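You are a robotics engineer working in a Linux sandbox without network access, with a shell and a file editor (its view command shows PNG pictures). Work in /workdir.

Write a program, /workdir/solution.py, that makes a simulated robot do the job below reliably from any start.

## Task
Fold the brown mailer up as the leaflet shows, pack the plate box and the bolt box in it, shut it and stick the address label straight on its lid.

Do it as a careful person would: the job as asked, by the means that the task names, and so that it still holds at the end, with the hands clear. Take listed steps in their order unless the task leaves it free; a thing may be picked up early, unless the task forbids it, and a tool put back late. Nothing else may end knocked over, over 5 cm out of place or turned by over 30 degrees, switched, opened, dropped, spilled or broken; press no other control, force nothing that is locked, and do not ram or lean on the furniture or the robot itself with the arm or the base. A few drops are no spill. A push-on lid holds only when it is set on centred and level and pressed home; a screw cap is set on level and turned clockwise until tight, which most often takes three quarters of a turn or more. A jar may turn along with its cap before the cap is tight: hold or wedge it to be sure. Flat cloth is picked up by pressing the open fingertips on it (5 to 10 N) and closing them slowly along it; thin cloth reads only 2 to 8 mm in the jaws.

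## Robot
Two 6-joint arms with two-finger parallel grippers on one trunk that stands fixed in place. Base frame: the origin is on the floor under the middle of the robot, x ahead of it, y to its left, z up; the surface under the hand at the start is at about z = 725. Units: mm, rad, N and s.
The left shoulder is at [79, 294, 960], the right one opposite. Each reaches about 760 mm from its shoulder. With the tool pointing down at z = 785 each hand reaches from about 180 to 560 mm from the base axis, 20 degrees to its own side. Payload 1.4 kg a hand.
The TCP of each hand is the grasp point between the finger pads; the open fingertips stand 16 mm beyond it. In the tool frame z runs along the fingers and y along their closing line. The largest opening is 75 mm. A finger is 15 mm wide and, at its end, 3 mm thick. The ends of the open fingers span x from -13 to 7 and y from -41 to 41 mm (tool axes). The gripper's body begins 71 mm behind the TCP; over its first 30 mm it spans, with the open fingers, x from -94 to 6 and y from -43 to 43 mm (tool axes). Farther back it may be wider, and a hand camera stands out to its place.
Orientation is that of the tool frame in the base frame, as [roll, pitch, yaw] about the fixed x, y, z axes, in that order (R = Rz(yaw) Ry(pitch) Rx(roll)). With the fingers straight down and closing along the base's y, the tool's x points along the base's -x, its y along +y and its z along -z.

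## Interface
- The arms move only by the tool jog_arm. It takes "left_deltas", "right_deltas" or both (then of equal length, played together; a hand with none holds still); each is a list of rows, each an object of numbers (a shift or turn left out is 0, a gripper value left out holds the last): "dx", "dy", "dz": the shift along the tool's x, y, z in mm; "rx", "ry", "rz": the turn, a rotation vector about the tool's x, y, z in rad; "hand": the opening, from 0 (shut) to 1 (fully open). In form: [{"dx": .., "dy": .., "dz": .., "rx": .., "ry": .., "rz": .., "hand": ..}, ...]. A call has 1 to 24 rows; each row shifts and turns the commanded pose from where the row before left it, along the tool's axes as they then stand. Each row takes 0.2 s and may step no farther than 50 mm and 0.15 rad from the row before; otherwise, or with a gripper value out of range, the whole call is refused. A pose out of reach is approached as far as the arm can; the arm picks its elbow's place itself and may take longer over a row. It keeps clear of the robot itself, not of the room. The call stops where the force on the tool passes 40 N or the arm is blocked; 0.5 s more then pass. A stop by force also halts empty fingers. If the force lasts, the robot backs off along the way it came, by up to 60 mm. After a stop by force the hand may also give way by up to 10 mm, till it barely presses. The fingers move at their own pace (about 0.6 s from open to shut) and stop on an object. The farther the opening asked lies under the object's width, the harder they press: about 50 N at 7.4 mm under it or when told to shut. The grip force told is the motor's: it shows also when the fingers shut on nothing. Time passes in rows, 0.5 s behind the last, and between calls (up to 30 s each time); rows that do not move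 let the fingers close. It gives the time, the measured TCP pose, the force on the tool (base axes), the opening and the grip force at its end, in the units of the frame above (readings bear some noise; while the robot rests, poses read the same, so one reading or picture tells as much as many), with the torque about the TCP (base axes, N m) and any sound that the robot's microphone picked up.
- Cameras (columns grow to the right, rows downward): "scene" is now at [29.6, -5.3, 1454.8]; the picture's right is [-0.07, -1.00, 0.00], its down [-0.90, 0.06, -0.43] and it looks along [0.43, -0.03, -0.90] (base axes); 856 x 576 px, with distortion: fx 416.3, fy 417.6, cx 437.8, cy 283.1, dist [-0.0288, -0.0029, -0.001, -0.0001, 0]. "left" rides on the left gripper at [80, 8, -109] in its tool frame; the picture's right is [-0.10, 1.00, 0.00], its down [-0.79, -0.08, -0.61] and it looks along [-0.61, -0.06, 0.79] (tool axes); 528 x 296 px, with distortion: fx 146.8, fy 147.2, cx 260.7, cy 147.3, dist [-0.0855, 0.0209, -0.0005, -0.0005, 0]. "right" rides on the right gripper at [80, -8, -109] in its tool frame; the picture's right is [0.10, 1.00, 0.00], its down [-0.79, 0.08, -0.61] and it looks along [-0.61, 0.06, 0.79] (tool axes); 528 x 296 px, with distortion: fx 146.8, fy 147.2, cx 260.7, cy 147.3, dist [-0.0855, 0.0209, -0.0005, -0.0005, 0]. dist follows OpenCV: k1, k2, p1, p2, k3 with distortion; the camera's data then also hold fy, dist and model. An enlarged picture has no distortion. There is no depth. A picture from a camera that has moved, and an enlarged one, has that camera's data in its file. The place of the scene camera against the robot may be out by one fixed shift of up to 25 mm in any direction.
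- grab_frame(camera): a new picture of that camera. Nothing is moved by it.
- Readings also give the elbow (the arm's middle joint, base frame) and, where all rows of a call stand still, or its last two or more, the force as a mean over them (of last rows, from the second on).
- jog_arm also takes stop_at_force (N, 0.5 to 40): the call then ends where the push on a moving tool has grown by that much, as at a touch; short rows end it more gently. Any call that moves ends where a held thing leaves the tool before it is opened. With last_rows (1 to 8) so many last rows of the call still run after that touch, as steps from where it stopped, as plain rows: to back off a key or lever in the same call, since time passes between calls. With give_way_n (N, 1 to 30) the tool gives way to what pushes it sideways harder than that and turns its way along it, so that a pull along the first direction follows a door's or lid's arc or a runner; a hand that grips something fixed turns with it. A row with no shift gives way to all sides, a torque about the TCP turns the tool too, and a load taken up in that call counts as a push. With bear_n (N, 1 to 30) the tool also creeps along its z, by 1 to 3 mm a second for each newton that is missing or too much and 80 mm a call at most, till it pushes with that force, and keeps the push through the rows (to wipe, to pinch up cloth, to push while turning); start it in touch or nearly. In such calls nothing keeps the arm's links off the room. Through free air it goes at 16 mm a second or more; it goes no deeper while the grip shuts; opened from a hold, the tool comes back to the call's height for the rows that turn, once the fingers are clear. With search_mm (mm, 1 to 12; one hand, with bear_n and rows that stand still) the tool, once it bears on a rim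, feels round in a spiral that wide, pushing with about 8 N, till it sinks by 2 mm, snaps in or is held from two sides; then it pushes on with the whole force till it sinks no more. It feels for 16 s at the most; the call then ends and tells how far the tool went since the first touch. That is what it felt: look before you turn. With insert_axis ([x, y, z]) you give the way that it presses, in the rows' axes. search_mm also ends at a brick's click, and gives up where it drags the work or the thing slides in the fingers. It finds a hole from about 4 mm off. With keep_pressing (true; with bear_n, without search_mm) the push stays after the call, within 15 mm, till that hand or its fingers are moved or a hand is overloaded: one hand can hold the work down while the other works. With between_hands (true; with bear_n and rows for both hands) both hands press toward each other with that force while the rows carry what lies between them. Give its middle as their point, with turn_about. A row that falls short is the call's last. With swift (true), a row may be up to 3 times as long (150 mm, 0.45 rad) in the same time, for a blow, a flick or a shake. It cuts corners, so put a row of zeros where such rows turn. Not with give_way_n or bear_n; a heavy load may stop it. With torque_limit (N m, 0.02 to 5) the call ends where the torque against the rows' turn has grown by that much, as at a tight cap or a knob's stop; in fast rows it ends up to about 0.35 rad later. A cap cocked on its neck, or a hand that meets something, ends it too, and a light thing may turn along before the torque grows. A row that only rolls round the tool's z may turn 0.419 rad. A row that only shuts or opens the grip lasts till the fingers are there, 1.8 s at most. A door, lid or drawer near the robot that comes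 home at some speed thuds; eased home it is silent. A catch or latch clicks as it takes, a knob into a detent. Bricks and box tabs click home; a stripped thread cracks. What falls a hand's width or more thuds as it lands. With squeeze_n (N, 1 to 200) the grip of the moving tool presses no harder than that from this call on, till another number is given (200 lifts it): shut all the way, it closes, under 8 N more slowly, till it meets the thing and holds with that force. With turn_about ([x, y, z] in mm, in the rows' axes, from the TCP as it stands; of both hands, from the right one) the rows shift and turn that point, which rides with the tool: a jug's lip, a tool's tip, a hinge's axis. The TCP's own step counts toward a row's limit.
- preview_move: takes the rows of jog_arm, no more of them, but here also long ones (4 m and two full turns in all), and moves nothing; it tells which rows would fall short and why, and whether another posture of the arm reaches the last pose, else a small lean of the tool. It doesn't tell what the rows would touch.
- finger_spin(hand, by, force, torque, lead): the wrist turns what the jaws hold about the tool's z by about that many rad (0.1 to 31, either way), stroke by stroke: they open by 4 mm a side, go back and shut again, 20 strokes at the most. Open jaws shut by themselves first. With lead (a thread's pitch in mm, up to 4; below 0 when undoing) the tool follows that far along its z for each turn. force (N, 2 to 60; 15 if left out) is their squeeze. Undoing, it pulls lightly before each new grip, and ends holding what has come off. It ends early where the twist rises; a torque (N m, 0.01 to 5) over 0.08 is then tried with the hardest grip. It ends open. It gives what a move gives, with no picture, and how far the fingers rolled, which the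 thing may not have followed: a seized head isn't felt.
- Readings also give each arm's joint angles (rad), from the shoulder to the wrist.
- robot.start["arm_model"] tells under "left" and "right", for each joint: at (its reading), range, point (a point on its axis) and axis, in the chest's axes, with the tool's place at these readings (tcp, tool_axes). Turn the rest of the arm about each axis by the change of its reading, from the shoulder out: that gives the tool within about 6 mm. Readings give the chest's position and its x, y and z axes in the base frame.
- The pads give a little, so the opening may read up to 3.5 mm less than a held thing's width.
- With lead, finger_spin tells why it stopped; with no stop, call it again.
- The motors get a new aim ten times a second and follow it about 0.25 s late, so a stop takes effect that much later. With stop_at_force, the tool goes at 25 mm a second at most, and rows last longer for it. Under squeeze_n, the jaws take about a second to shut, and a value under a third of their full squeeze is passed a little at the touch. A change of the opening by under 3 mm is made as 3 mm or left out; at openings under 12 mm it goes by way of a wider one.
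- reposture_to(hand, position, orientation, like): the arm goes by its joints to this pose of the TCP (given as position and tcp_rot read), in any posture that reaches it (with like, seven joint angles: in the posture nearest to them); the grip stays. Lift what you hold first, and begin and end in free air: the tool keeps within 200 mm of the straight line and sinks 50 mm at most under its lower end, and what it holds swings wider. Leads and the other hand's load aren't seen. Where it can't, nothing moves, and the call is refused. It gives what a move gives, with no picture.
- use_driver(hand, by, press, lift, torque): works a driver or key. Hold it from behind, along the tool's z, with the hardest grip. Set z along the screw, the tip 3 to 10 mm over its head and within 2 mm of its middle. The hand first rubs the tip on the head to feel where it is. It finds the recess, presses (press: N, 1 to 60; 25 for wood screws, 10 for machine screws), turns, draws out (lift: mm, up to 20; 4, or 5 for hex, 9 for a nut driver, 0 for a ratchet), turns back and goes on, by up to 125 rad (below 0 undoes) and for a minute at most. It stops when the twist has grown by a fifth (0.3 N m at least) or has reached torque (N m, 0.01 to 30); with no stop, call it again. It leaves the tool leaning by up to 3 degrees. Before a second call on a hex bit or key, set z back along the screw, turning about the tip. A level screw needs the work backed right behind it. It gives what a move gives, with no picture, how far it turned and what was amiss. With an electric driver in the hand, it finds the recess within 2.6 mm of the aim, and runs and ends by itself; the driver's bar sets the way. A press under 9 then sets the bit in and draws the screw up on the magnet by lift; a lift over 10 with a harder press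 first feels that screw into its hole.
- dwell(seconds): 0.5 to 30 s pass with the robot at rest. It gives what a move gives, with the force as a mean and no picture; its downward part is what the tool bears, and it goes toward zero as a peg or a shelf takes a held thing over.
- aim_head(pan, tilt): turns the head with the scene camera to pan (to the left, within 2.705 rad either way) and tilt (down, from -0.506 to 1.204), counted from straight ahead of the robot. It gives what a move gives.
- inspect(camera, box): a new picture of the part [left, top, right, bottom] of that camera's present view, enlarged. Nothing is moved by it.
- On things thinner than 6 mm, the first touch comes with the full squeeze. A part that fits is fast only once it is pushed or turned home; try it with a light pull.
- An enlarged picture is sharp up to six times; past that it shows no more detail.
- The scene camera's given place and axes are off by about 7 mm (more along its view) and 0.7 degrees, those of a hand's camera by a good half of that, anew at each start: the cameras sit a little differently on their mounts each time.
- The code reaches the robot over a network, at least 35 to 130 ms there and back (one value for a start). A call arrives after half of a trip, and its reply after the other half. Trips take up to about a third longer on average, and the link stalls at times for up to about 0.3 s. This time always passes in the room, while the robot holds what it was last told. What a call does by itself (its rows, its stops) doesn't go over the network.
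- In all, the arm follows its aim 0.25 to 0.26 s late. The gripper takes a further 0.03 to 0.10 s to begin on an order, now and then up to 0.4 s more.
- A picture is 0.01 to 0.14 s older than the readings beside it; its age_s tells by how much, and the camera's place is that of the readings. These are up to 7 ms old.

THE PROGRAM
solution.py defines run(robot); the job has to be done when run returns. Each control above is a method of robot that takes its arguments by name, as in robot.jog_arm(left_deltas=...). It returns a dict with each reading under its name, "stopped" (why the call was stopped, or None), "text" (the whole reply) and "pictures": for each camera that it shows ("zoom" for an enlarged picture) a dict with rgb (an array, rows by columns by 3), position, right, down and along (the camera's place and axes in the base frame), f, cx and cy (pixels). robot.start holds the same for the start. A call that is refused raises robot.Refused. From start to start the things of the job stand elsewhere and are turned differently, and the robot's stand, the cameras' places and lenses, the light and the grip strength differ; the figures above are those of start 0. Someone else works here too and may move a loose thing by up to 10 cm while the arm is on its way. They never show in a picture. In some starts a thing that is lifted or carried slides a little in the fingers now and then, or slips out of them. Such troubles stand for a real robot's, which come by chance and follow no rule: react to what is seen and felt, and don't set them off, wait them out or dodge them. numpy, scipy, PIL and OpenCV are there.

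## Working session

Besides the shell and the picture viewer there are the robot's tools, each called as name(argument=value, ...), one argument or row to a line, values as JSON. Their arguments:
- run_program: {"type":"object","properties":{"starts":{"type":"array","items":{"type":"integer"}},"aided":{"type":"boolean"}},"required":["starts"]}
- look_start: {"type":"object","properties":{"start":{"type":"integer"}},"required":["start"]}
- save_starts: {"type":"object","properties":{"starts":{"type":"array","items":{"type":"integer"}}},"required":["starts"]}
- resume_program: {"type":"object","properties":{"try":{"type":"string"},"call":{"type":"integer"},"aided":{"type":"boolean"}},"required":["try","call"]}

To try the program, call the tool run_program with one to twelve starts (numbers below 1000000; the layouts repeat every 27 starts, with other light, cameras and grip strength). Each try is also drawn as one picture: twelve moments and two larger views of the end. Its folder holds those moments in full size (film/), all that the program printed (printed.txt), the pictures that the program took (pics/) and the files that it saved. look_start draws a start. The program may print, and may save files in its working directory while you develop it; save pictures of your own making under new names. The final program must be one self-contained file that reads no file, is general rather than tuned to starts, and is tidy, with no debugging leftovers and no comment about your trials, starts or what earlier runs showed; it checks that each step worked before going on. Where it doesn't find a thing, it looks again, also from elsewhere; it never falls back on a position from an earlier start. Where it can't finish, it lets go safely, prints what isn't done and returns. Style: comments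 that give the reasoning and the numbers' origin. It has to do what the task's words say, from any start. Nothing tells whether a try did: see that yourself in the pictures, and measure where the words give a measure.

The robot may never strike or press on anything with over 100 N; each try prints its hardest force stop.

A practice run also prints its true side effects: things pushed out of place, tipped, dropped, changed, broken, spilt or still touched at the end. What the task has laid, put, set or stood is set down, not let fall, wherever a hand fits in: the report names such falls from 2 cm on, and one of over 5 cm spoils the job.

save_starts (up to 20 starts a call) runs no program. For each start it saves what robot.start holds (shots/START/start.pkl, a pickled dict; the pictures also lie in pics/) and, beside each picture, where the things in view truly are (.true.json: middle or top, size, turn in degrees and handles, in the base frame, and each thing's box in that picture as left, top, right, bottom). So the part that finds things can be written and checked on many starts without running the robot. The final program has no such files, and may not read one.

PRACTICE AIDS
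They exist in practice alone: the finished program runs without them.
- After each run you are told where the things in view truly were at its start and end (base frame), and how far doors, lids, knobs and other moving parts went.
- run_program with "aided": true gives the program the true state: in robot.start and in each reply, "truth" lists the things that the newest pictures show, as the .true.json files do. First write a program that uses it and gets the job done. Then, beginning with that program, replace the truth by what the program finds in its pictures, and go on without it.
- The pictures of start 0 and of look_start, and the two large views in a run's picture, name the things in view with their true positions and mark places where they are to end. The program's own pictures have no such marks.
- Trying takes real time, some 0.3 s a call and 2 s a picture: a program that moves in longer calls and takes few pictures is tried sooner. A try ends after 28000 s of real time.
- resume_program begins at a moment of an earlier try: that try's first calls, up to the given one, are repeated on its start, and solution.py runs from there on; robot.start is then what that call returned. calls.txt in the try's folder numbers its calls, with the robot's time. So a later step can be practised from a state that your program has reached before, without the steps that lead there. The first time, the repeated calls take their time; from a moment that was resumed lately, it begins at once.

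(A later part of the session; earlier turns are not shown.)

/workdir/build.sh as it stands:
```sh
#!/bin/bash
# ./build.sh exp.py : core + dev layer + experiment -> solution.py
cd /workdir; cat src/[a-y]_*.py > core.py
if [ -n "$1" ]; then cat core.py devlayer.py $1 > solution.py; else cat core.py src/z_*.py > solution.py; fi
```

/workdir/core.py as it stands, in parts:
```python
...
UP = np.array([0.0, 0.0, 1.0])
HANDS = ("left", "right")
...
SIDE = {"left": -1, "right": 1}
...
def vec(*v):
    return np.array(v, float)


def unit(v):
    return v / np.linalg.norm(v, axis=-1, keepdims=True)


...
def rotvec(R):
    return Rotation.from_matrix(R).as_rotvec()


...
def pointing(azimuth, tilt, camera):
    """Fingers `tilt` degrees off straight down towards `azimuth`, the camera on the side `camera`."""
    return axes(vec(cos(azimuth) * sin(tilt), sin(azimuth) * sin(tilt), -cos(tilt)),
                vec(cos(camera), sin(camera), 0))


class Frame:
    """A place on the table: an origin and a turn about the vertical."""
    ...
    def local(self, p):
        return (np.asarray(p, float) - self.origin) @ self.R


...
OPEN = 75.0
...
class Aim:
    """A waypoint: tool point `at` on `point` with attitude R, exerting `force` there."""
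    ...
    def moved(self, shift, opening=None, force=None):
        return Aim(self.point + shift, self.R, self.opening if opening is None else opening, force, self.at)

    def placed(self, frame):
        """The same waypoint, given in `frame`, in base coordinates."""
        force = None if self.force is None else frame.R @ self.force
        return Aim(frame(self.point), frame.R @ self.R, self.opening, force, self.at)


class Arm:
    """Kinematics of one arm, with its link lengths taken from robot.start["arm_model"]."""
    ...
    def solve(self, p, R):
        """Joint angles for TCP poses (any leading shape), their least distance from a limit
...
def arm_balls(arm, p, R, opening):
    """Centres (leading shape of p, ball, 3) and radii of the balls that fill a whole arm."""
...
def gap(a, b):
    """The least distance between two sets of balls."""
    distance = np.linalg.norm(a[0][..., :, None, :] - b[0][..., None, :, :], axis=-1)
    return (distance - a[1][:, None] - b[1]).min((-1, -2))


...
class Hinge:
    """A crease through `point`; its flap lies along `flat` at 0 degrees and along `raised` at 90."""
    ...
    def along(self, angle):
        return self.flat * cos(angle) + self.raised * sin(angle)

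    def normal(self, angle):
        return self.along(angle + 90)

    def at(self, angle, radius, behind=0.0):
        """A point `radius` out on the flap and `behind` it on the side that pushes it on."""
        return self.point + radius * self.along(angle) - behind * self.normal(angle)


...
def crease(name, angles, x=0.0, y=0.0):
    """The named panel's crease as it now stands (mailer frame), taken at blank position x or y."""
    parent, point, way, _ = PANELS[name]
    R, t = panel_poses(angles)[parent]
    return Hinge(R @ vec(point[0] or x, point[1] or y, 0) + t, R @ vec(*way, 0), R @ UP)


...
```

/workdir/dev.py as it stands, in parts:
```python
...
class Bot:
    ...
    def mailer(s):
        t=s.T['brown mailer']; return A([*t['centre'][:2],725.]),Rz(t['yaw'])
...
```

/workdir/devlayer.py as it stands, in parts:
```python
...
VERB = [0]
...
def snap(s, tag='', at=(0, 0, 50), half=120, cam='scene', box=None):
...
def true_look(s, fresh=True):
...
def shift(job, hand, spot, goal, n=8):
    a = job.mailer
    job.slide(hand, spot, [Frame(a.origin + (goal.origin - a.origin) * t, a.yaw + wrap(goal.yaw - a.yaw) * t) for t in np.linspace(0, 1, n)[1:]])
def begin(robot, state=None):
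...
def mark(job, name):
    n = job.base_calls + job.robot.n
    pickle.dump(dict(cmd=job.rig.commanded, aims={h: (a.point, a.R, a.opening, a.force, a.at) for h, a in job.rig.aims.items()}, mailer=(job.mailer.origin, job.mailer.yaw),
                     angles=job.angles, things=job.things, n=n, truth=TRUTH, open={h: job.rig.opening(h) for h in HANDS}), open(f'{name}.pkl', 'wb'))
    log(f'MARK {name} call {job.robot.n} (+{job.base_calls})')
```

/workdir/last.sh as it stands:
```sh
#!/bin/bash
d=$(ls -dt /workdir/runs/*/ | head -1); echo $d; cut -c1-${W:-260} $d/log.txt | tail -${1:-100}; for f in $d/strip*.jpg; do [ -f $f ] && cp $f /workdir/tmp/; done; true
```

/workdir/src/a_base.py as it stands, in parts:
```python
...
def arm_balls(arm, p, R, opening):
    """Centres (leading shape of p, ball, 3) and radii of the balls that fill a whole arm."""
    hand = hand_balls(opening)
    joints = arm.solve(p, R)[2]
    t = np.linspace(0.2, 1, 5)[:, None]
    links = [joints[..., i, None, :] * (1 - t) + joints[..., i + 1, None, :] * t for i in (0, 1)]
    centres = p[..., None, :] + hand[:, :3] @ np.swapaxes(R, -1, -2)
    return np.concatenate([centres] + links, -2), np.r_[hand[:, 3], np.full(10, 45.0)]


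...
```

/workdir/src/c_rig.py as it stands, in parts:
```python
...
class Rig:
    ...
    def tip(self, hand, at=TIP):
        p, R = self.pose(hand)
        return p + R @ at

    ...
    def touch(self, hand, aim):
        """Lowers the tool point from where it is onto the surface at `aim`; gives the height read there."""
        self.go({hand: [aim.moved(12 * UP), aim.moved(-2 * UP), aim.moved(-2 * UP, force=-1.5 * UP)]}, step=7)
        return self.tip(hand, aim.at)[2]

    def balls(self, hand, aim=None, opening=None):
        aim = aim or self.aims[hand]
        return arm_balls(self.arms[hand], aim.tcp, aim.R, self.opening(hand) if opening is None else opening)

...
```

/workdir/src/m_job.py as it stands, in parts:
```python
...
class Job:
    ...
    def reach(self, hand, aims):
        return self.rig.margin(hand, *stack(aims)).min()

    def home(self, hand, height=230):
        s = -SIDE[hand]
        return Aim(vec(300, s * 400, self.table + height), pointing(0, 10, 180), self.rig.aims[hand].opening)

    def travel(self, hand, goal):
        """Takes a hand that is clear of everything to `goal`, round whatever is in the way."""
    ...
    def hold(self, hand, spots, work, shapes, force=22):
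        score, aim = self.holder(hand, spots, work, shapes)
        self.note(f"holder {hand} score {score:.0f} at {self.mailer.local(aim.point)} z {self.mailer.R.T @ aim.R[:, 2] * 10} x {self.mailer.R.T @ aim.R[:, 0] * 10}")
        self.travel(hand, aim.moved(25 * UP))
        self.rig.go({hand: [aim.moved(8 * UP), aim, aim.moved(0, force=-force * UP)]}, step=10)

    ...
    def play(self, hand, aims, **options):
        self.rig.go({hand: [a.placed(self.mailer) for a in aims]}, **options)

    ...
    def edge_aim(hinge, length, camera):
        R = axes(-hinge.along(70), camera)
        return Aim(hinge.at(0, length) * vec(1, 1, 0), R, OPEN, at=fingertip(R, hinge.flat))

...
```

run_program(
  starts=[10],
  aided=true,
)

```text
start 10: the program crashed; ended at 120 s after 54 calls; force stops 0; side effects: kit box is still touched; kit box left back ear is still touched; picture: runs/032_start10/film.png
truly, at the start (base frame, mm): brown mailer middle [394.0, 21.0, 726.0], turned -90.0 degrees; plate box middle [336.0, 366.0, 735.0], turned -179.0 degrees; brown mailer inside top [398.0, 21.0, 728.0], turned -90.0 degrees; bolt box middle [536.0, 351.0, 734.0], turned 176.0 degrees; address label middle [570.0, -256.0, 800.0], turned -124.0 degrees; brown mailer left inner wall middle [394.0, 230.0, 726.0], turned to 0.0 degrees (shut 90.0, open 0.0); brown mailer left wall top middle [394.0, 196.0, 726.0], turned to 0.0 degrees (shut 90.0, open 0.0); brown mailer left outer wall middle [394.0, 161.0, 726.0], turned to 0.0 degrees (shut 90.0, open 0.0); brown mailer right front ear middle [302.0, -111.0, 726.0], turned to -0.0 degrees (shut 90.0, open 0.0); brown mailer front wall middle [301.0, 21.0, 726.0], turned to 0.0 degrees (shut 90.0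, open 0.0); brown mailer left front ear middle [302.0, 153.0, 726.0], turned to -0.0 degrees (shut 90.0, open 0.0); brown mailer left back ear middle [486.0, 153.0, 726.0], turned to 0.0 degrees (shut 90.0, open 0.0); brown mailer right outer wall middle [394.0, -119.0, 726.0], turned to 0.0 degrees (shut 90.0, open 0.0); brown mailer right wall top middle [393.0, -154.0, 726.0], turned to 0.0 degrees (shut 90.0, open 0.0); brown mailer right inner wall middle [393.0, -188.0, 726.0], turned to 0.0 degrees (shut 90.0, open 0.0); brown mailer right back ear middle [485.0, -112.0, 726.0], turned to 0.0 degrees (shut 90.0, open 0.0)
truly, at the end (base frame, mm): brown mailer middle [414.0, 27.0, 727.0], turned -89.0 degrees; plate box middle [336.0, 366.0, 735.0], turned -179.0 degrees; brown mailer inside top [418.0, 27.0, 728.0], turned -89.0 degrees; bolt box middle [536.0, 351.0, 734.0], turned 176.0 degrees; address label middle [570.0, -256.0, 800.0], turned -124.0 degrees; brown mailer left back ear middle [503.0, 155.0, 744.0], turned to 39.9 degrees (shut 90.0, open 0.0); brown mailer right outer wall middle [416.0, -113.0, 727.0], turned to 0.0 degrees (shut 90.0, open 0.0); brown mailer left lid wing middle [597.0, 151.0, 727.0], turned to 0.0 degrees (shut 90.0, open 0.0); brown mailer left outer wall middle [411.0, 167.0, 727.0], turned to 0.0 degrees (shut 90.0, open 0.0); brown mailer front wall middle [321.0, 26.0, 727.0], turned to 1.2 degrees (shut 90.0, open 0.0); brown mailer left wall top middle [411.0, 202.0, 727.0], turned to -0.0 degrees (shut 90.0, open 0.0); brown mailer back wall middle [507.0, 29.0, 727.0], turned to -0.0 degrees (shut 90.0, open 0.0); brown mailer left inner wall middle [410.0, 236.0, 727.0], turned to -0.0 degrees (shut 90.0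, open 0.0); brown mailer right front ear middle [324.0, -107.0, 727.0], turned to 0.0 degrees (shut 90.0, open 0.0); brown mailer right wall top middle [417.0, -148.0, 727.0], turned to 0.0 degrees (shut 90.0, open 0.0); brown mailer right back ear middle [508.0, -104.0, 727.0], turned to 0.1 degrees (shut 90.0, open 0.0)
truly, parts that move: brown mailer left inner wall turns from 90 (shut) to 0 (open) degrees: 0 at the start, 0 to 0 on the way, -0 at the end; brown mailer left wall top turns from 90 (shut) to 0 (open) degrees: 0 at the start, 0 to 0 on the way, -0 at the end; brown mailer left outer wall turns from 90 (shut) to 0 (open) degrees: 0 at the start, 0 to 0 on the way, 0 at the end; brown mailer right front ear turns from 90 (shut) to 0 (open) degrees: -0 at the start, -0 to -0 on the way, 0 at the end; brown mailer front wall turns from 90 (shut) to 0 (open) degrees: 0 at the start, 0 to 14.6 on the way, 1.2 at the end; brown mailer left front ear turns from 90 (shut) to 0 (open) degrees: -0 at the start, -0 to 63.8 on the way, 33.5 at the end; brown mailer left back ear turns from 90 (shut) to 0 (open) degrees: 0 at the start, 0 to 39.9 on the way, 39.9 at the end; brown mailer right outer wall turns from 90 (shut) to 0 (open) degrees: 0 at the start, 0 to 0.1 on the way, 0 at the end
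Traceback (most recent call last):
  File "solution.py", line 716, in run
    job.raise_by_ear('back'); true_look(job); mark(job, 'back1')
    ~~~~~~~~~~~~~~~~^^^^^^^^
  File "solution.py", line 561, in raise_by_ear
    self.play(hand, lift[:1] * 3)
    ~~~~~~~~~^^^^^^^^^^^^^^^^^^^^
  File "solution.py", line 512, in play
    self.rig.go({hand: [a.placed(self.mailer) for a in aims]}, **options)
    ~~~~~~~~~~~^^^^^^^^^^^^^^^^^^^^^^^^^^^^^^^^^^^^^^^^^^^^^^^^^^^^^^^^^^
  File "solution.py", line 652, in go
    _go(s, paths, **kw)
    ~~~^^^^^^^^^^^^^^^^
  File "solution.py", line 364, in go
    raise Blocked(self.reading["stopped"] or "a pose is out of reach")
<run_path>.Blocked: stopped in row 2 (left hand): the held thing left the tool; the commanded pose is now the measured one
```

```bash
cd /workdir; ./last.sh | grep -v travel
```

```text
/workdir/runs/032_start10/
9s slide:500 l e[ 1. -1. -2.] F[ 1. -0. 12.] w75
12s slide:503 l e[-2.  5. -1.] F[ 2. -3.  8.] w75
13s slide:505 l e[ 1.  3. -2.] F[-1. -2. 11.] w75
15s let_go:490 l e[-2. -1. -3.] F[ 0.  0. -0.] w75
SNAP 0 15s slid: | [415.0, 28.0, 726.0] yaw -90 tilt 0
MARK slid call 11 (+0)
   holder right score 25 at [ 30. -20.   3.] z [  0.   0. -10.] x [ -0. -10.   0.]
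26s hold:486 r e[ 3.  2. -2.] F[-1.  0. 22.] w75
30s lift_edge:524 l e[-2.  2.  4.] F[-0. -0.  6.] w75
32s lift_edge:526 l e[-30.  -1.   2.] F[-7.  2.  5.] w75
34s lift_edge:527 l e[-26.  -1.  -4.] F[-4. -0.  0.] w75
   edge read -10 floor 1.7
38s lift_edge:533 l e[-8. -0. -4.] F[-5. -0.  4.] w75
SNAP 1 38s strut: Lfe=54 | [415.0, 28.0, 726.0] yaw -90 tilt 0
40s lift_edge:536 l e[ 1.  0. -2.] F[ 0.  1. -0.] w75
44s raise_by_ear:560 l e[-3.  2. -1.] F[-1.  1. -1.] w30
50s raise_by_ear:561 l e[0. 1. 1.] F[-1.  1.  2.] w7
SNAP 2 50s fork: Lfe=41 | [415.0, 28.0, 726.0] yaw -90 tilt 0
52s raise_by_ear:563 l e[ 12. -28.  -7.] F[ 3. -4. -6.] w11
SNAP 3 55s lifted: Lfe=64 front=15 | [412.0, 30.0, 727.0] yaw -87 tilt 0
57s raise_by_ear:566 l e[ 2. -2.  1.] F[ 1. -2. -0.] w30
SNAP 4 57s left: Lfe=34 | [412.0, 30.0, 726.0] yaw -87 tilt 0
59s let_go:490 r e[ 3. -3. -4.] F[-1.  1. -1.] w75
MARK front1 call 30 (+0)
   holder right score 5 at [90. 45.  3.] z [  0.   0. -10.] x [ -0. -10.   0.]
64s hold:486 r e[ 1. -1. -2.] F[ 2. -2. 21.] w75
72s fold_front:577 l e[ 0. -1.  1.] F[-1. -0. -0.] w0
SNAP 5 72s up: Lfe=34 | [412.0, 30.0, 727.0] yaw -87 tilt 0
74s fold_front:579 l e[-0. -1.  1.] F[-1. -1.  1.] w0
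SNAP 6 83s over: Lfe=34 | [412.0, 30.0, 727.0] yaw -87 tilt 0
87s fold_front:582 l e[-2. -1. -4.] F[-0.  1. -1.] w0
SNAP 7 87s front: Lfe=34 | [412.0, 30.0, 727.0] yaw -87 tilt 0
89s let_go:490 r e[ 0. -2. -5.] F[-1.  1. -0.] w75
MARK front call 42 (+0)
   holder right score 25 at [50. -0.  3.] z [  0.   0. -10.] x [9. 5. 0.]
101s hold:486 r e[ 1. -3. -2.] F[-2.  2. 22.] w75
105s lift_edge:524 l e[-2.  1.  3.] F[-1. -2.  2.] w75
108s lift_edge:526 l e[-26.   1.   3.] F[-6. -2.  0.] w75
109s lift_edge:527 l e[-27.   1.  -3.] F[-4. -1.  1.] w75
   edge read -9 floor 1.0
113s lift_edge:533 l e[ 15.  -3. -12.] F[ 0. -2. -0.] w75
SNAP 8 113s strut: Lbe=6 | [413.0, 28.0, 726.0] yaw -89 tilt 0
115s lift_edge:536 l e[ 2. -0. -4.] F[1. 3. 0.] w75
118s raise_by_ear:560 l e[-15.   3.  -2.] F[-3.  0.  0.] w30
120s stopped in row 2 (left hand): the held thing left the tool; the commanded pose is now the measured one
```

View /workdir/tmp/strip0.jpg

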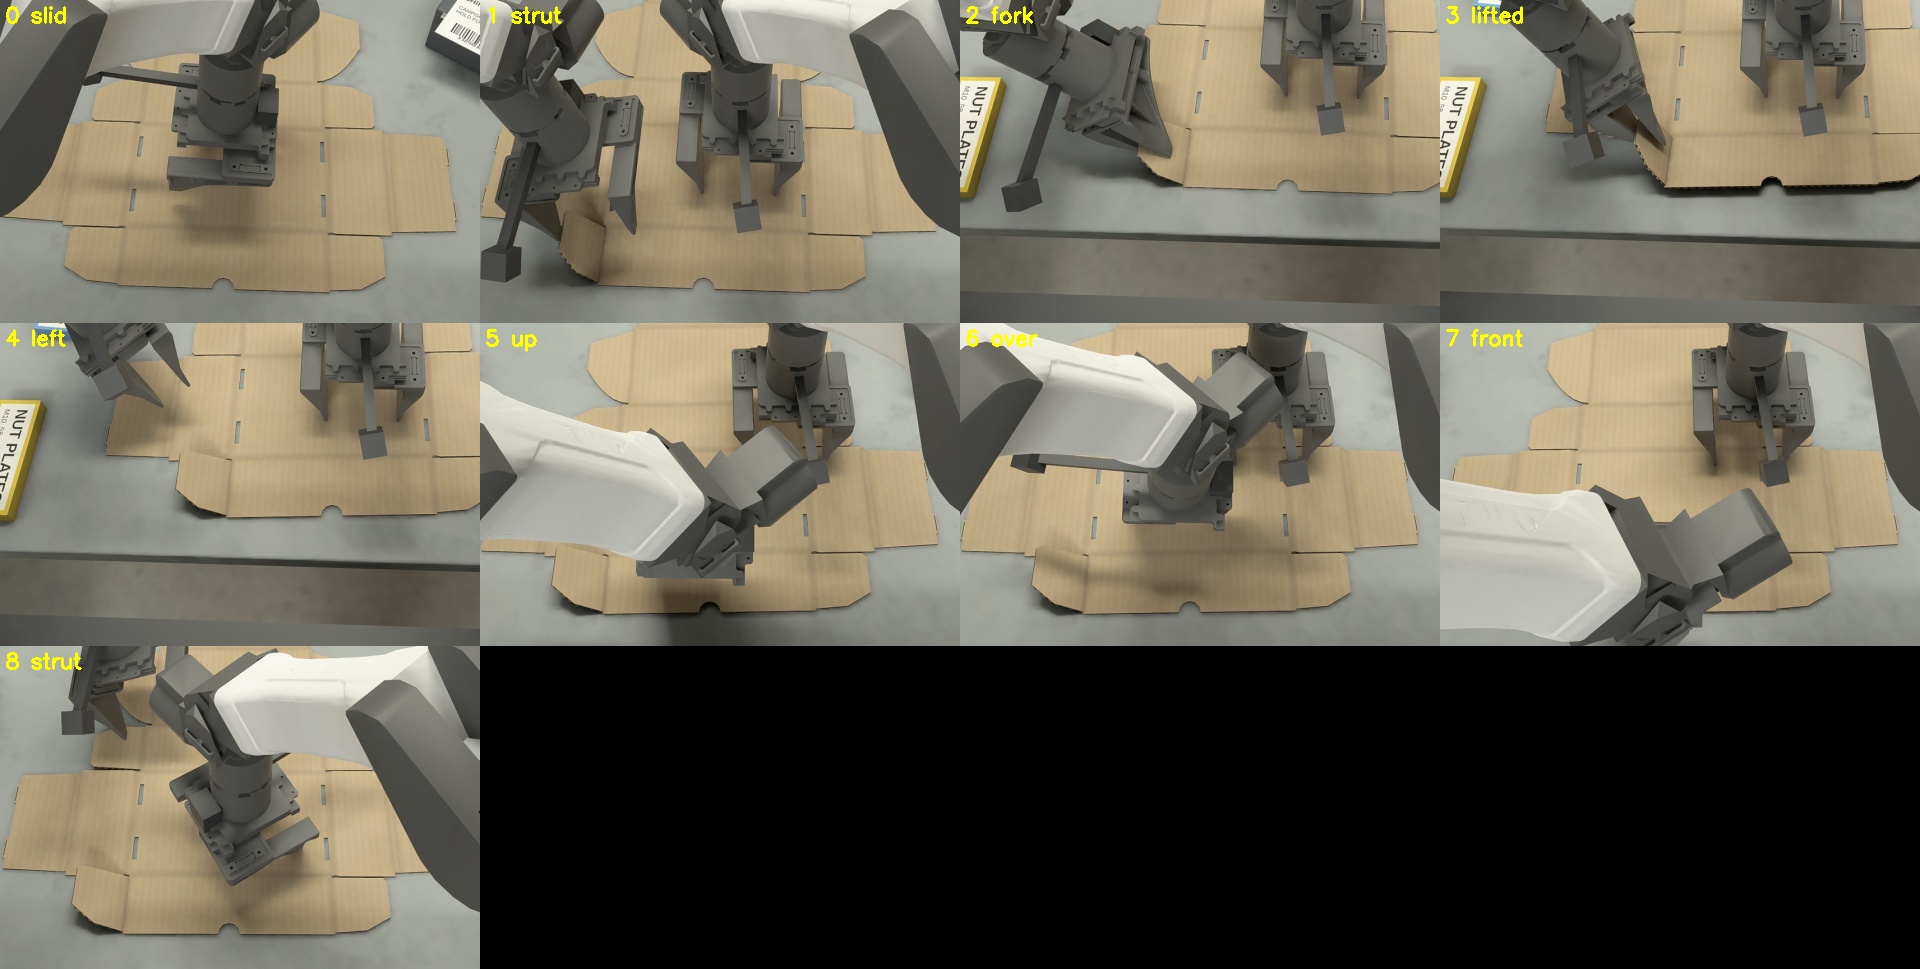

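```bash
cd /workdir; grep -l "FRONT" runs/*/log.txt; for r in 026 027; do grep -hE "SNAP|F ?\[|F=" runs/${r}_*/log.txt | cut -c1-170 | tail -22; done; grep -h "FRONT" runs/0[01]*/log.txt | cut -c1-150 | tail -20
```

```text
runs/021_start25/log.txt
runs/026_start10/log.txt
runs/027_start10/log.txt
22s  l [303.6 136.9 773.2] e[ 0.6  1.8 -1.8] F[ 1.7  1.9 -0.2] w75
  SNAP 2 under Lfe=27 | [394.0, 21.0, 727.0] yaw -90.0 tilt 0
24s  l [303.9 148.3 763.2] e[ 0.9 -4.1  5.3] F[-2.6 -0.8  2.6] w2
24s  l [303.9 148.1 763.3] e[ 0.9 -4.3  5.4] F[-1.9  0.1  2.4] w2
  SNAP 3 pinch Lfe=52 | [394.0, 21.0, 727.0] yaw -90.0 tilt 0
27s  r [ 304.1 -145.8  842.4] e[ 0.5  2.5 -2.1] F[2.2 1.7 0. ] w0
  SNAP 4 50 Lfe=52 | [394.0, 21.0, 727.0] yaw -90.0 tilt 0
  SNAP 5 rel 50 0 Lfe=26 | [394.0, 20.0, 727.0] yaw -90.0 tilt 0
  SNAP 6 70 Lfe=69 | [402.0, 16.0, 727.0] yaw -87.0 tilt 0
  SNAP 7 rel 70 0 Lfe=34 | [403.0, 12.0, 727.0] yaw -87.0 tilt 0
  SNAP 8 90 FRONT=-2 Lfe=93 | [405.0, 21.0, 728.0] yaw -87.0 tilt 0
  SNAP 9 rel 90 0 Lfe=47 | [407.0, 11.0, 727.0] yaw -85.0 tilt 0
  SNAP 10 90 Lfe=93 | [406.0, 19.0, 727.0] yaw -85.0 tilt 0
  SNAP 11 rel 90 30 Lfe=54 | [407.0, 15.0, 727.0] yaw -84.0 tilt 0
  SNAP 12 110 FRONT=-1 Lfe=113 | [407.0, 24.0, 728.0] yaw -85.0 tilt 1
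  SNAP 13 rel 110 0 Lfe=60 | [406.0, 18.0, 727.0] yaw -84.0 tilt 0
  SNAP 14 130 FRONT=-2 Lfe=131 Rfe=1 Rout=1 | [413.0, 19.0, 732.0] yaw -87.0 tilt 2
  SNAP 15 rel 130 0 Lfe=68 Rfe=1 | [407.0, 22.0, 727.0] yaw -86.0 tilt 0
  SNAP 16 130 FRONT=-2 Lfe=131 Rfe=1 Rout=1 | [413.0, 22.0, 733.0] yaw -89.0 tilt 2
  SNAP 17 rel 130 30 Lfe=78 Rfe=1 | [409.0, 25.0, 727.0] yaw -88.0 tilt 0
  SNAP 18 130 FRONT=-1 Lfe=131 Rfe=1 Rout=1 | [417.0, 25.0, 732.0] yaw -90.0 tilt 2
  SNAP 19 rel 130 0 Lfe=78 Rfe=1 | [413.0, 28.0, 727.0] yaw -90.0 tilt 0
  SNAP 0 130 FRONT=-1 Lfe=131 Rfe=1 Rout=2 | [419.0, 39.0, 733.0] yaw -92.0 tilt 2
  SNAP 1 rel 130 1 Lfe=78 Rfe=1 | [414.0, 43.0, 727.0] yaw -91.0 tilt 0
  SNAP 2 130 FRONT=-1 Lfe=131 Rfe=1 Rout=1 | [422.0, 48.0, 732.0] yaw -93.0 tilt 2
  SNAP 3 rel 130 2 Lfe=78 Rfe=1 | [417.0, 51.0, 727.0] yaw -92.0 tilt 0
  SNAP 4 130 Lfe=131 Rfe=1 Rout=1 | [423.0, 55.0, 732.0] yaw -95.0 tilt 2
  SNAP 5 rel 130 4 Lfe=78 Rfe=1 | [419.0, 59.0, 727.0] yaw -93.0 tilt 0
  SNAP 6 30s Lfe=78 Rfe=1 | [419.0, 59.0, 727.0] yaw -93.0 tilt 0
  SNAP 7 60s Lfe=78 Rfe=1 | [419.0, 59.0, 727.0] yaw -93.0 tilt 0
  SNAP 8 push 140 Lfe=123 Rbe=1 Rfe=1 | [419.0, 59.0, 726.0] yaw -93.0 tilt 0
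  SNAP 9 push 160 Lfe=148 Rbe=1 Rfe=1 | [419.0, 59.0, 726.0] yaw -93.0 tilt 0
  SNAP 10 push 175 Lfe=167 Rbe=1 Rfe=1 | [419.0, 59.0, 726.0] yaw -93.0 tilt 0
  SNAP 11 push 186 Lfe=172 Rbe=1 Rfe=1 | [419.0, 59.0, 726.0] yaw -93.0 tilt 0
  SNAP 12 rel Lfe=100 Rbe=1 Rfe=1 | [419.0, 59.0, 726.0] yaw -93.0 tilt 0
  SNAP 13 back 70 Lfe=64 Rbe=1 Rfe=1 | [419.0, 59.0, 726.0] yaw -93.0 tilt 0
  SNAP 14 rel Lfe=80 Rbe=1 Rfe=1 | [419.0, 59.0, 726.0] yaw -93.0 tilt 0
  SNAP 15 back 50 Lfe=49 Rbe=1 Rfe=1 | [419.0, 59.0, 726.0] yaw -93.0 tilt 0
  SNAP 16 rel Lfe=78 Rbe=1 Rfe=1 | [419.0, 59.0, 726.0] yaw -93.0 tilt 0
  SNAP 17 back 30 Lfe=34 Rbe=1 Rfe=1 | [419.0, 59.0, 726.0] yaw -93.0 tilt 0
  SNAP 18 rel Lfe=64 Rbe=1 Rfe=1 | [419.0, 59.0, 726.0] yaw -93.0 tilt 0
```

```bash
cd /workdir; cat > exp.py <<'EOF'
def run(robot):
    job = begin(robot); true_look(job); VERB[0] = 1; rig = job.rig
    job.travel('right', job.home('right'))
    shift(job, 'left', (-40, 0), Frame(vec(470, 20, 725), -90))
    true_look(job); job.travel('left', job.home('left')); mark(job, 'slid')
    hand, x = 'left', -45
    hinge, camera = crease("front", {}, x=x), vec(-1, 0, 0)
    job.hold("right", [(-20, 50), (0, 50), (20, 50)], [job.edge_aim(hinge, 62, camera)], [{}], 28); mark(job, 'held')
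    edge = job.edge_aim(hinge, 62, camera); outside = edge.moved(12 * hinge.flat)
    job.travel(hand, outside.moved(25 * UP).placed(job.mailer))
    floor = (rig.touch(hand, outside.placed(job.mailer)) - job.table) * UP
    job.play(hand, [outside.moved(floor - 3 * UP), edge.moved(floor - 3 * UP - 36 * hinge.flat)], step=6)
    touching = edge.point if job.dry else job.mailer.local(rig.tip(hand, edge.at))
    felt = Hinge(touching - 62 * hinge.flat, hinge.flat)
    for a in (0, 4, 8, 14, 20, 30, 40, 50):
        job.play(hand, [Aim(felt.at(a, 62), edge.R, OPEN, (1 + a / 10) * hinge.normal(a) - 12 * hinge.along(a), edge.at)], step=3)
        job.snap(f's{a}', cam='left', box=[190, 100, 340, 200])
    mark(job, 'strut')
EOF
./build.sh exp.py; python3 dry.py 10
```

```text
   holder right score 18 at [20. 50.  3.] z [-4.  2. -9.] x [ 8. -5. -4.]
WARN run:719 left margin 1.08 cmd 1.08 gap 8
dry ok 20 calls 48 s; cpu 0.2
```

run_program(
  starts=[10],
  aided=true,
)

```text
start 10: the program crashed; ended at 33 s after 12 calls; force stops 0; side effects: kit box is still touched; kit box back is still touched; picture: runs/033_start10/film.png
truly, at the start (base frame, mm): brown mailer middle [394.0, 21.0, 726.0], turned -90.0 degrees; plate box middle [336.0, 366.0, 735.0], turned -179.0 degrees; brown mailer inside top [398.0, 21.0, 728.0], turned -90.0 degrees; bolt box middle [536.0, 351.0, 734.0], turned 176.0 degrees; address label middle [570.0, -256.0, 800.0], turned -124.0 degrees; brown mailer left inner wall middle [394.0, 230.0, 726.0], turned to 0.0 degrees (shut 90.0, open 0.0); brown mailer left wall top middle [394.0, 196.0, 726.0], turned to 0.0 degrees (shut 90.0, open 0.0); brown mailer left outer wall middle [394.0, 161.0, 726.0], turned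 to 0.0 degrees (shut 90.0, open 0.0); brown mailer right front ear middle [302.0, -111.0, 726.0], turned to -0.0 degrees (shut 90.0, open 0.0); brown mailer front wall middle [301.0, 21.0, 726.0], turned to 0.0 degrees (shut 90.0, open 0.0); brown mailer left front ear middle [302.0, 153.0, 726.0], turned to -0.0 degrees (shut 90.0, open 0.0); brown mailer left back ear middle [486.0, 153.0, 726.0], turned to 0.0 degrees (shut 90.0, open 0.0); brown mailer right outer wall middle [394.0, -119.0, 726.0], turned to 0.0 degrees (shut 90.0, open 0.0); brown mailer right wall top middle [393.0, -154.0, 726.0], turned to 0.0 degrees (shut 90.0, open 0.0); brown mailer right inner wall middle [393.0, -188.0, 726.0], turned to 0.0 degrees (shut 90.0, open 0.0); brown mailer right back ear middle [485.0, -112.0, 726.0], turned to 0.0 degrees (shut 90.0, open 0.0)
truly, at the end (base frame, mm): brown mailer middle [454.0, 17.0, 726.0], turned -90.0 degrees; plate box middle [336.0, 366.0, 735.0], turned -179.0 degrees; brown mailer inside top [458.0, 17.0, 728.0], turned -90.0 degrees; bolt box middle [536.0, 351.0, 734.0], turned 176.0 degrees; address label middle [570.0, -256.0, 800.0], turned -124.0 degrees; brown mailer back wall middle [547.0, 18.0, 726.0], turned to -0.0 degrees (shut 90.0, open 0.0); brown mailer left front ear middle [362.0, 150.0, 727.0], turned to 0.0 degrees (shut 90.0, open 0.0); brown mailer left back ear middle [545.0, 150.0, 727.0], turned to 0.0 degrees (shut 90.0, open 0.0); brown mailer lid middle [638.0, 18.0, 726.0], turned to 0.0 degrees (shut 90.0, open 0.0); brown mailer front wall middle [361.0, 17.0, 727.0], turned to 0.0 degrees (shut 90.0, open 0.0); brown mailer left outer wall middle [454.0, 157.0, 727.0], turned to 0.0 degrees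 (shut 90.0, open 0.0); brown mailer right back ear middle [546.0, -115.0, 727.0], turned to 0.0 degrees (shut 90.0, open 0.0); brown mailer right outer wall middle [454.0, -123.0, 727.0], turned to 0.0 degrees (shut 90.0, open 0.0); brown mailer left wall top middle [453.0, 192.0, 727.0], turned to -0.0 degrees (shut 90.0, open 0.0); brown mailer left lid wing middle [639.0, 138.0, 727.0], turned to 0.0 degrees (shut 90.0, open 0.0); brown mailer right lid wing middle [640.0, -103.0, 727.0], turned to 0.0 degrees (shut 90.0, open 0.0)
truly, parts that move: brown mailer left inner wall turns from 90 (shut) to 0 (open) degrees: 0 at the start, 0 to 0 on the way, -0 at the end; brown mailer left wall top turns from 90 (shut) to 0 (open) degrees: 0 at the start, 0 to 0 on the way, -0 at the end; brown mailer left outer wall turns from 90 (shut) to 0 (open) degrees: 0 at the start, 0 to 0 on the way, 0 at the end; brown mailer right front ear turns from 90 (shut) to 0 (open) degrees: -0 at the start, -0 to -0 on the way, 0 at the end; brown mailer front wall turns from 90 (shut) to 0 (open) degrees: 0 at the start, 0 to 0 on the way, 0 at the end; brown mailer left front ear turns from 90 (shut) to 0 (open) degrees: -0 at the start, -0 to -0 on the way, 0 at the end; brown mailer left back ear turns from 90 (shut) to 0 (open) degrees: 0 at the start, 0 to 0 on the way, 0 at the end; brown mailer right outer wall turns from 90 (shut) to 0 (open) degrees: 0 at the start, 0 to 0.1 on the way, 0 at the end
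Traceback (most recent call last):
  File "solution.py", line 717, in run
    job.travel(hand, outside.moved(25 * UP).placed(job.mailer))
    ~~~~~~~~~~^^^^^^^^^^^^^^^^^^^^^^^^^^^^^^^^^^^^^^^^^^^^^^^^^
  File "solution.py", line 454, in travel
    rig.go({hand: best[1]}, step=45, swing=0.145)
    ~~~~~~^^^^^^^^^^^^^^^^^^^^^^^^^^^^^^^^^^^^^^^
  File "solution.py", line 652, in go
    _go(s, paths, **kw)
    ~~~^^^^^^^^^^^^^^^^
  File "solution.py", line 364, in go
    raise Blocked(self.reading["stopped"] or "a pose is out of reach")
<run_path>.Blocked: a pose is out of reach
```

```bash
cd /workdir; ./last.sh | grep -v travel
```

```text
/workdir/runs/033_start10/
10s slide:500 l e[ 1. -1. -2.] F[ 1. -0. 12.] w75
14s slide:503 l e[ 5.  7. -2.] F[ 0. -5. 15.] w75
15s slide:505 l e[ 7.  4. -2.] F[-1. -1.  9.] w75
17s let_go:490 l e[-0. -3. -4.] F[-1. -1. -1.] w75
MARK slid call 9 (+0)
   holder right score 18 at [-20.  50.   3.] z [-4.  0. -9.] x [ 9. -0. -4.]
29s hold:486 r e[ 7. -4. -5.] F[-2.  3. 27.] w75
MARK held call 11 (+0)
33s left hand out of reach, approached as far as the arm can: row 16 (row 16: the arm would meet the other arm; short by 28.0 mm and 0.087 rad)
```

```bash
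cd /workdir; cp exp.py old/exp_frontstrut.py; cat > exp.py <<'EOF'
def run(robot):
    job = begin(robot); true_look(job); rig = job.rig
    job.travel('right', Aim(vec(380, -220, 880), pointing(0, 10, 180)))
    job.travel('left', Aim(vec(380, 220, 880), pointing(0, 10, 180)))
    if job.dry: return
    rng = np.random.default_rng(0); out = []
    def sample(h):
        s = SIDE[h]
        while 1:
            a = Aim(vec(rng.uniform(320, 540), -s * rng.uniform(-60, 160), 730 + rng.uniform(0, 70)), pointing(s * rng.uniform(-30, 120), rng.uniform(0, 45), 180 + rng.uniform(-120, 120)), rng.choice([0, 75]))
            if job.reach(h, [a]) > 0.15: return a
    while len(out) < 700:
        A = {h: sample(h) for h in HANDS}
        g = gap(*[rig.balls(h, A[h], A[h].opening) for h in HANDS])
        if not -10 < g < 70: continue
        kw = {}
        for h, a in A.items():
            p0, R0 = rig.commanded[h]; d = np.r_[R0.T @ (a.tcp - p0), rotvec(R0.T @ a.R), a.opening / 75]
            kw[h + '_deltas'] = [dict(zip(("dx", "dy", "dz", "rx", "ry", "rz", "hand"), map(float, d)))]
        r = robot.preview_move(**kw)
        out.append(({h: (a.tcp, a.R, a.opening) for h, a in A.items()}, g, r['text']))
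    pickle.dump(out, open('prev.pkl', 'wb'))
EOF
./build.sh exp.py; python3 dry.py 10
```

```text
dry ok 2 calls 3 s; cpu 0.0
```

run_program(
  starts=[10],
  aided=true,
)

```text
start 10: the program ran to its end; ended at 94 s after 703 calls; force stops 0; side effects: none; picture: runs/034_start10/film.png
truly, at the start (base frame, mm): brown mailer middle [394.0, 21.0, 726.0], turned -90.0 degrees; plate box middle [336.0, 366.0, 735.0], turned -179.0 degrees; brown mailer inside top [398.0, 21.0, 728.0], turned -90.0 degrees; bolt box middle [536.0, 351.0, 734.0], turned 176.0 degrees; address label middle [570.0, -256.0, 800.0], turned -124.0 degrees; brown mailer left inner wall middle [394.0, 230.0, 726.0], turned to 0.0 degrees (shut 90.0, open 0.0); brown mailer left wall top middle [394.0, 196.0, 726.0], turned to 0.0 degrees (shut 90.0, open 0.0); brown mailer left outer wall middle [394.0, 161.0, 726.0], turned to 0.0 degrees (shut 90.0, open 0.0); brown mailer right front ear middle [302.0, -111.0, 726.0], turned to -0.0 degrees (shut 90.0, open 0.0); brown mailer front wall middle [301.0, 21.0, 726.0], turned to 0.0 degrees (shut 90.0, open 0.0); brown mailer left front ear middle [302.0, 153.0, 726.0], turned to -0.0 degrees (shut 90.0, open 0.0); brown mailer left back ear middle [486.0, 153.0, 726.0], turned to 0.0 degrees (shut 90.0, open 0.0); brown mailer right outer wall middle [394.0, -119.0, 726.0], turned to 0.0 degrees (shut 90.0, open 0.0); brown mailer right wall top middle [393.0, -154.0, 726.0], turned to 0.0 degrees (shut 90.0, open 0.0); brown mailer right inner wall middle [393.0, -188.0, 726.0], turned to 0.0 degrees (shut 90.0, open 0.0); brown mailer right back ear middle [485.0, -112.0, 726.0], turned to 0.0 degrees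 (shut 90.0, open 0.0)
truly, at the end (base frame, mm): brown mailer middle [394.0, 21.0, 726.0], turned -90.0 degrees; plate box middle [336.0, 366.0, 735.0], turned -179.0 degrees; brown mailer inside top [398.0, 21.0, 728.0], turned -90.0 degrees; bolt box middle [536.0, 351.0, 734.0], turned 176.0 degrees; address label middle [570.0, -256.0, 800.0], turned -124.0 degrees; brown mailer left inner wall middle [394.0, 230.0, 726.0], turned to 0.0 degrees (shut 90.0, open 0.0); brown mailer left wall top middle [394.0, 196.0, 726.0], turned to 0.0 degrees (shut 90.0, open 0.0); brown mailer right inner wall middle [393.0, -188.0, 726.0], turned to 0.0 degrees (shut 90.0, open 0.0); brown mailer left outer wall middle [394.0, 161.0, 726.0], turned to 0.0 degrees (shut 90.0, open 0.0); brown mailer right wall top middle [393.0, -154.0, 726.0], turned to 0.0 degrees (shut 90.0, open 0.0); brown mailer left front ear middle [302.0, 153.0, 726.0], turned to -0.0 degrees (shut 90.0, open 0.0); brown mailer right outer wall middle [394.0, -119.0, 726.0], turned to 0.0 degrees (shut 90.0, open 0.0); brown mailer left back ear middle [486.0, 153.0, 726.0], turned to 0.0 degrees (shut 90.0, open 0.0); brown mailer right front ear middle [302.0, -111.0, 726.0], turned to -0.0 degrees (shut 90.0, open 0.0); brown mailer right back ear middle [485.0, -112.0, 726.0], turned to 0.0 degrees (shut 90.0, open 0.0); brown mailer front wall middle [301.0, 21.0, 726.0], turned to 0.0 degrees (shut 90.0, open 0.0)
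truly, parts that move: brown mailer left inner wall turns from 90 (shut) to 0 (open) degrees: 0 at the start, 0 to 0 on the way, 0 at the end; brown mailer left wall top turns from 90 (shut) to 0 (open) degrees: 0 at the start, 0 to 0 on the way, 0 at the end; brown mailer left outer wall turns from 90 (shut) to 0 (open) degrees: 0 at the start, 0 to 0 on the way, 0 at the end; brown mailer right front ear turns from 90 (shut) to 0 (open) degrees: -0 at the start, -0 to -0 on the way, -0 at the end; brown mailer front wall turns from 90 (shut) to 0 (open) degrees: 0 at the start, 0 to 0 on the way, 0 at the end; brown mailer left front ear turns from 90 (shut) to 0 (open) degrees: -0 at the start, -0 to -0 on the way, -0 at the end; brown mailer left back ear turns from 90 (shut) to 0 (open) degrees: 0 at the start, 0 to 0 on the way, 0 at the end; brown mailer right outer wall turns from 90 (shut) to 0 (open) degrees: 0 at the start, 0 to 0 on the way, 0 at the end
```

```bash
cd /workdir; python3 - <<'EOF'
import pickle,glob,re,collections,numpy as np
f=sorted(glob.glob('runs/*/prev.pkl'))[-1]; o=pickle.load(open(f,'rb'))
c=collections.Counter(re.sub(r'[-\d.]+','#',t)[:90] for _,_,t in o)
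for k,v in c.most_common(5): print(v,k)
g=np.array([x[1] for x in o]); bad=np.array(['other arm' in x[2] for x in o])
for lo in range(-10,70,10): s=(g>=lo)&(g<lo+10); print(lo,bad[s].sum(),(~bad[s]).sum())
EOF
```

```text
615 every row is in reach
66 left hand would fall short: row # (row #: the arm would meet the other arm; short by # mm 
19 right hand would fall short: row # (row #: the arm would meet the other arm; short by # mm
-10 38 72
0 20 66
10 9 98
20 7 85
30 7 92
40 3 71
50 1 76
60 0 55
```

```bash
cd /workdir; python3 - <<'EOF'
import pickle,glob,re,sys
sys.path.insert(0,'/workdir')
from core import *
o=pickle.load(open(sorted(glob.glob('runs/*/prev.pkl'))[-1],'rb'))
st=pickle.load(open('shots/10/start.pkl','rb')); arms={h:Arm(st['arm_model'][h],np.array(st['chest position'])) for h in HANDS}
bad=np.array(['other arm' in t for *_,t in o]); short=np.array([float((re.findall(r'short by ([\d.]+)',t) or [0])[0]) for *_,t in o])
B={};F={}
for h in HANDS:
    p=np.array([a[h][0] for a,*_ in o]); R=np.array([a[h][1] for a,*_ in o])
    L=[arm_balls(arms[h],a[h][0],a[h][1],a[h][2]) for a,*_ in o]; B[h]=(np.array([l[0] for l in L]),L[0][1])
    J=arms[h].solve(p,R)[2]; neck=unit(J[:,3]-J[:,2]); ac=unit(np.cross(J[:,1]-J[:,0],J[:,2]-J[:,1])); F[h]=(J,neck,ac,np.cross(ac,neck))
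print(arms['left'].neck,arms['left'].wrist)
def G(extra):
    C={}
    for h in HANDS:
        J,n,a,x=F[h]; c=[J[:,3]+e[0]*n+e[1]*a+e[2]*x for e in extra]
        C[h]=(np.concatenate([B[h][0]]+[k[:,None] for k in c],1),np.r_[B[h][1],[e[3] for e in extra]])
    return gap(C['left'],C['right'])
def score(g): return min((((g>m)&bad).sum()*2+((g<=m)&~bad).sum(),m) for m in range(-20,30,4))
print(score(G([])))
res=[]
for n in(-60,-30,0,30):
  for a in(-40,0,40):
    for x in(-90,-60,-30,0,30,60,90):
      for r in(30,45): res.append((score(G([(n,a,x,r)])),n,a,x,r))
for r in sorted(res)[:5]: print(r)
g=G([sorted(res)[0][1:]])
for lo in range(-30,70,10): s=(g>=lo)&(g<lo+10); print(lo,bad[s].sum(),(~bad[s]).sum())
EOF
```

```text
73.99403669238148 [-4.40310059e+01  4.19147464e-02 -1.66305502e+02]
(np.int64(145), -4)
((np.int64(86), -16), 0, 0, -60, 45)
((np.int64(90), -16), 30, 0, -60, 45)
((np.int64(91), -8), 0, 0, -90, 30)
((np.int64(92), -20), 30, 0, -90, 30)
((np.int64(95), -4), -30, 0, -60, 45)
-30 16 7
-20 15 19
-10 16 82
0 3 78
10 3 110
20 3 82
30 1 74
40 1 61
50 1 64
60 0 37
```

```bash
cd /workdir; python3 - <<'EOF'
s=open('src/a_base.py').read()
s=s.replace("""    centres = p[..., None, :] + hand[:, :3] @ np.swapaxes(R, -1, -2)
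    return np.concatenate([centres] + links, -2), np.r_[hand[:, 3], np.full(10, 45.0)]""","""    shoulder, elbow, joint, wrist = np.moveaxis(joints, -2, 0)
    motor = wrist + 65 * unit(np.cross(wrist - joint, np.cross(elbow - shoulder, joint - elbow)))
    centres = p[..., None, :] + hand[:, :3] @ np.swapaxes(R, -1, -2)
    return np.concatenate([centres, motor[..., None, :]] + links, -2), np.r_[hand[:, 3], 35, np.full(10, 42.0)]""")
open('src/a_base.py','w').write(s)
EOF
sed -e 's/x = .left., -45/x = "left", -70/; s/\[(-20, 50), (0, 50), (20, 50)\]/[(-20, 50), (0, 50), (20, 50), (40, 50)]/' old/exp_frontstrut.py > exp.py; ./build.sh exp.py; python3 dry.py 10
```

```text
   holder right score 18 at [20. 50.  3.] z [-4.  2. -9.] x [ 8. -5. -4.]
WARN run:721 left margin 1.00 cmd 1.00 gap 8
WARN run:725 left margin 1.13 cmd 1.15 gap 14
dry ok 20 calls 48 s; cpu 0.2
```

```bash
cd /workdir; sed -i 's/\[job.edge_aim(hinge, 62, camera)\], \[{}\]/[job.edge_aim(hinge, 62, camera).moved(vec(0, y, z)) for y, z in ((40, 0), (60, 40))], [{}]/' exp.py; ./build.sh exp.py; python3 dry.py 10
```

```text
   holder right score -13 at [40. 50.  3.] z [-4.  2. -9.] x [ 8. -5. -4.]
WARN run:721 left margin 1.00 cmd 1.00 gap 14
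dry ok 20 calls 48 s; cpu 0.2
```

resume_program(
  try="033_start10",
  call=1,
  aided=true,
)

```text
start 10: the program ran to its end; ended at 50 s after 30 calls; force stops 0; side effects: kit box is still touched; kit box back is still touched; picture: runs/035_start10/film.png
truly, at the start (base frame, mm): brown mailer middle [394.0, 21.0, 726.0], turned -90.0 degrees; plate box middle [336.0, 366.0, 735.0], turned -179.0 degrees; brown mailer inside top [398.0, 21.0, 728.0], turned -90.0 degrees; bolt box middle [536.0, 351.0, 734.0], turned 176.0 degrees; address label middle [570.0, -256.0, 800.0], turned -124.0 degrees; brown mailer left inner wall middle [394.0, 230.0, 726.0], turned to 0.0 degrees (shut 90.0, open 0.0); brown mailer left wall top middle [394.0, 196.0, 726.0], turned to 0.0 degrees (shut 90.0, open 0.0); brown mailer left outer wall middle [394.0, 161.0, 726.0], turned to 0.0 degrees (shut 90.0, open 0.0); brown mailer right front ear middle [302.0, -111.0, 726.0], turned to -0.0 degrees (shut 90.0, open 0.0); brown mailer front wall middle [301.0, 21.0, 726.0], turned to 0.0 degrees (shut 90.0, open 0.0); brown mailer left front ear middle [302.0, 153.0, 726.0], turned to -0.0 degrees (shut 90.0, open 0.0); brown mailer left back ear middle [486.0, 153.0, 726.0], turned to 0.0 degrees (shut 90.0, open 0.0); brown mailer right outer wall middle [394.0, -119.0, 726.0], turned to 0.0 degrees (shut 90.0, open 0.0); brown mailer right wall top middle [393.0, -154.0, 726.0], turned to 0.0 degrees (shut 90.0, open 0.0); brown mailer right inner wall middle [393.0, -188.0, 726.0], turned to 0.0 degrees (shut 90.0, open 0.0); brown mailer right back ear middle [485.0, -112.0, 726.0], turned to 0.0 degrees (shut 90.0, open 0.0)
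truly, at the end (base frame, mm): brown mailer middle [463.0, 19.0, 726.0], turned -94.0 degrees; plate box middle [336.0, 366.0, 735.0], turned -179.0 degrees; brown mailer inside top [467.0, 18.0, 728.0], turned -94.0 degrees; bolt box middle [536.0, 351.0, 734.0], turned 176.0 degrees; address label middle [570.0, -256.0, 800.0], turned -124.0 degrees; brown mailer back wall middle [556.0, 12.0, 726.0], turned to -0.0 degrees (shut 90.0, open 0.0); brown mailer right back ear middle [544.0, -120.0, 727.0], turned to 0.0 degrees (shut 90.0, open 0.0); brown mailer right outer wall middle [452.0, -121.0, 727.0], turned to 0.0 degrees (shut 90.0, open 0.0); brown mailer left outer wall middle [473.0, 158.0, 727.0], turned to 0.0 degrees (shut 90.0, open 0.0); brown mailer front wall middle [370.0, 26.0, 726.0], turned to 0.0 degrees (shut 90.0, open 0.0); brown mailer right wall top middle [450.0, -156.0, 727.0], turned to -0.0 degrees (shut 90.0, open 0.0); brown mailer left front ear middle [381.0, 158.0, 727.0], turned to 0.0 degrees (shut 90.0, open 0.0); brown mailer lid middle [647.0, 5.0, 727.0], turned to 0.0 degrees (shut 90.0, open 0.0); brown mailer left wall top middle [476.0, 193.0, 727.0], turned to -0.0 degrees (shut 90.0, open 0.0); brown mailer right lid wing middle [639.0, -115.0, 727.0], turned to 0.0 degrees (shut 90.0, open 0.0); brown mailer right front ear middle [361.0, -106.0, 727.0], turned to 0.0 degrees (shut 90.0, open 0.0)
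truly, parts that move: brown mailer left inner wall turns from 90 (shut) to 0 (open) degrees: 0 at the start, 0 to 0 on the way, -0 at the end; brown mailer left wall top turns from 90 (shut) to 0 (open) degrees: 0 at the start, 0 to 0 on the way, -0 at the end; brown mailer left outer wall turns from 90 (shut) to 0 (open) degrees: 0 at the start, 0 to 0 on the way, 0 at the end; brown mailer right front ear turns from 90 (shut) to 0 (open) degrees: -0 at the start, -0 to -0 on the way, 0 at the end; brown mailer front wall turns from 90 (shut) to 0 (open) degrees: 0 at the start, 0 to 12.4 on the way, 0 at the end; brown mailer left front ear turns from 90 (shut) to 0 (open) degrees: -0 at the start, -0 to -0 on the way, 0 at the end; brown mailer left back ear turns from 90 (shut) to 0 (open) degrees: 0 at the start, 0 to 0 on the way, 0 at the end; brown mailer right outer wall turns from 90 (shut) to 0 (open) degrees: 0 at the start, 0 to 0.1 on the way, 0 at the end
```

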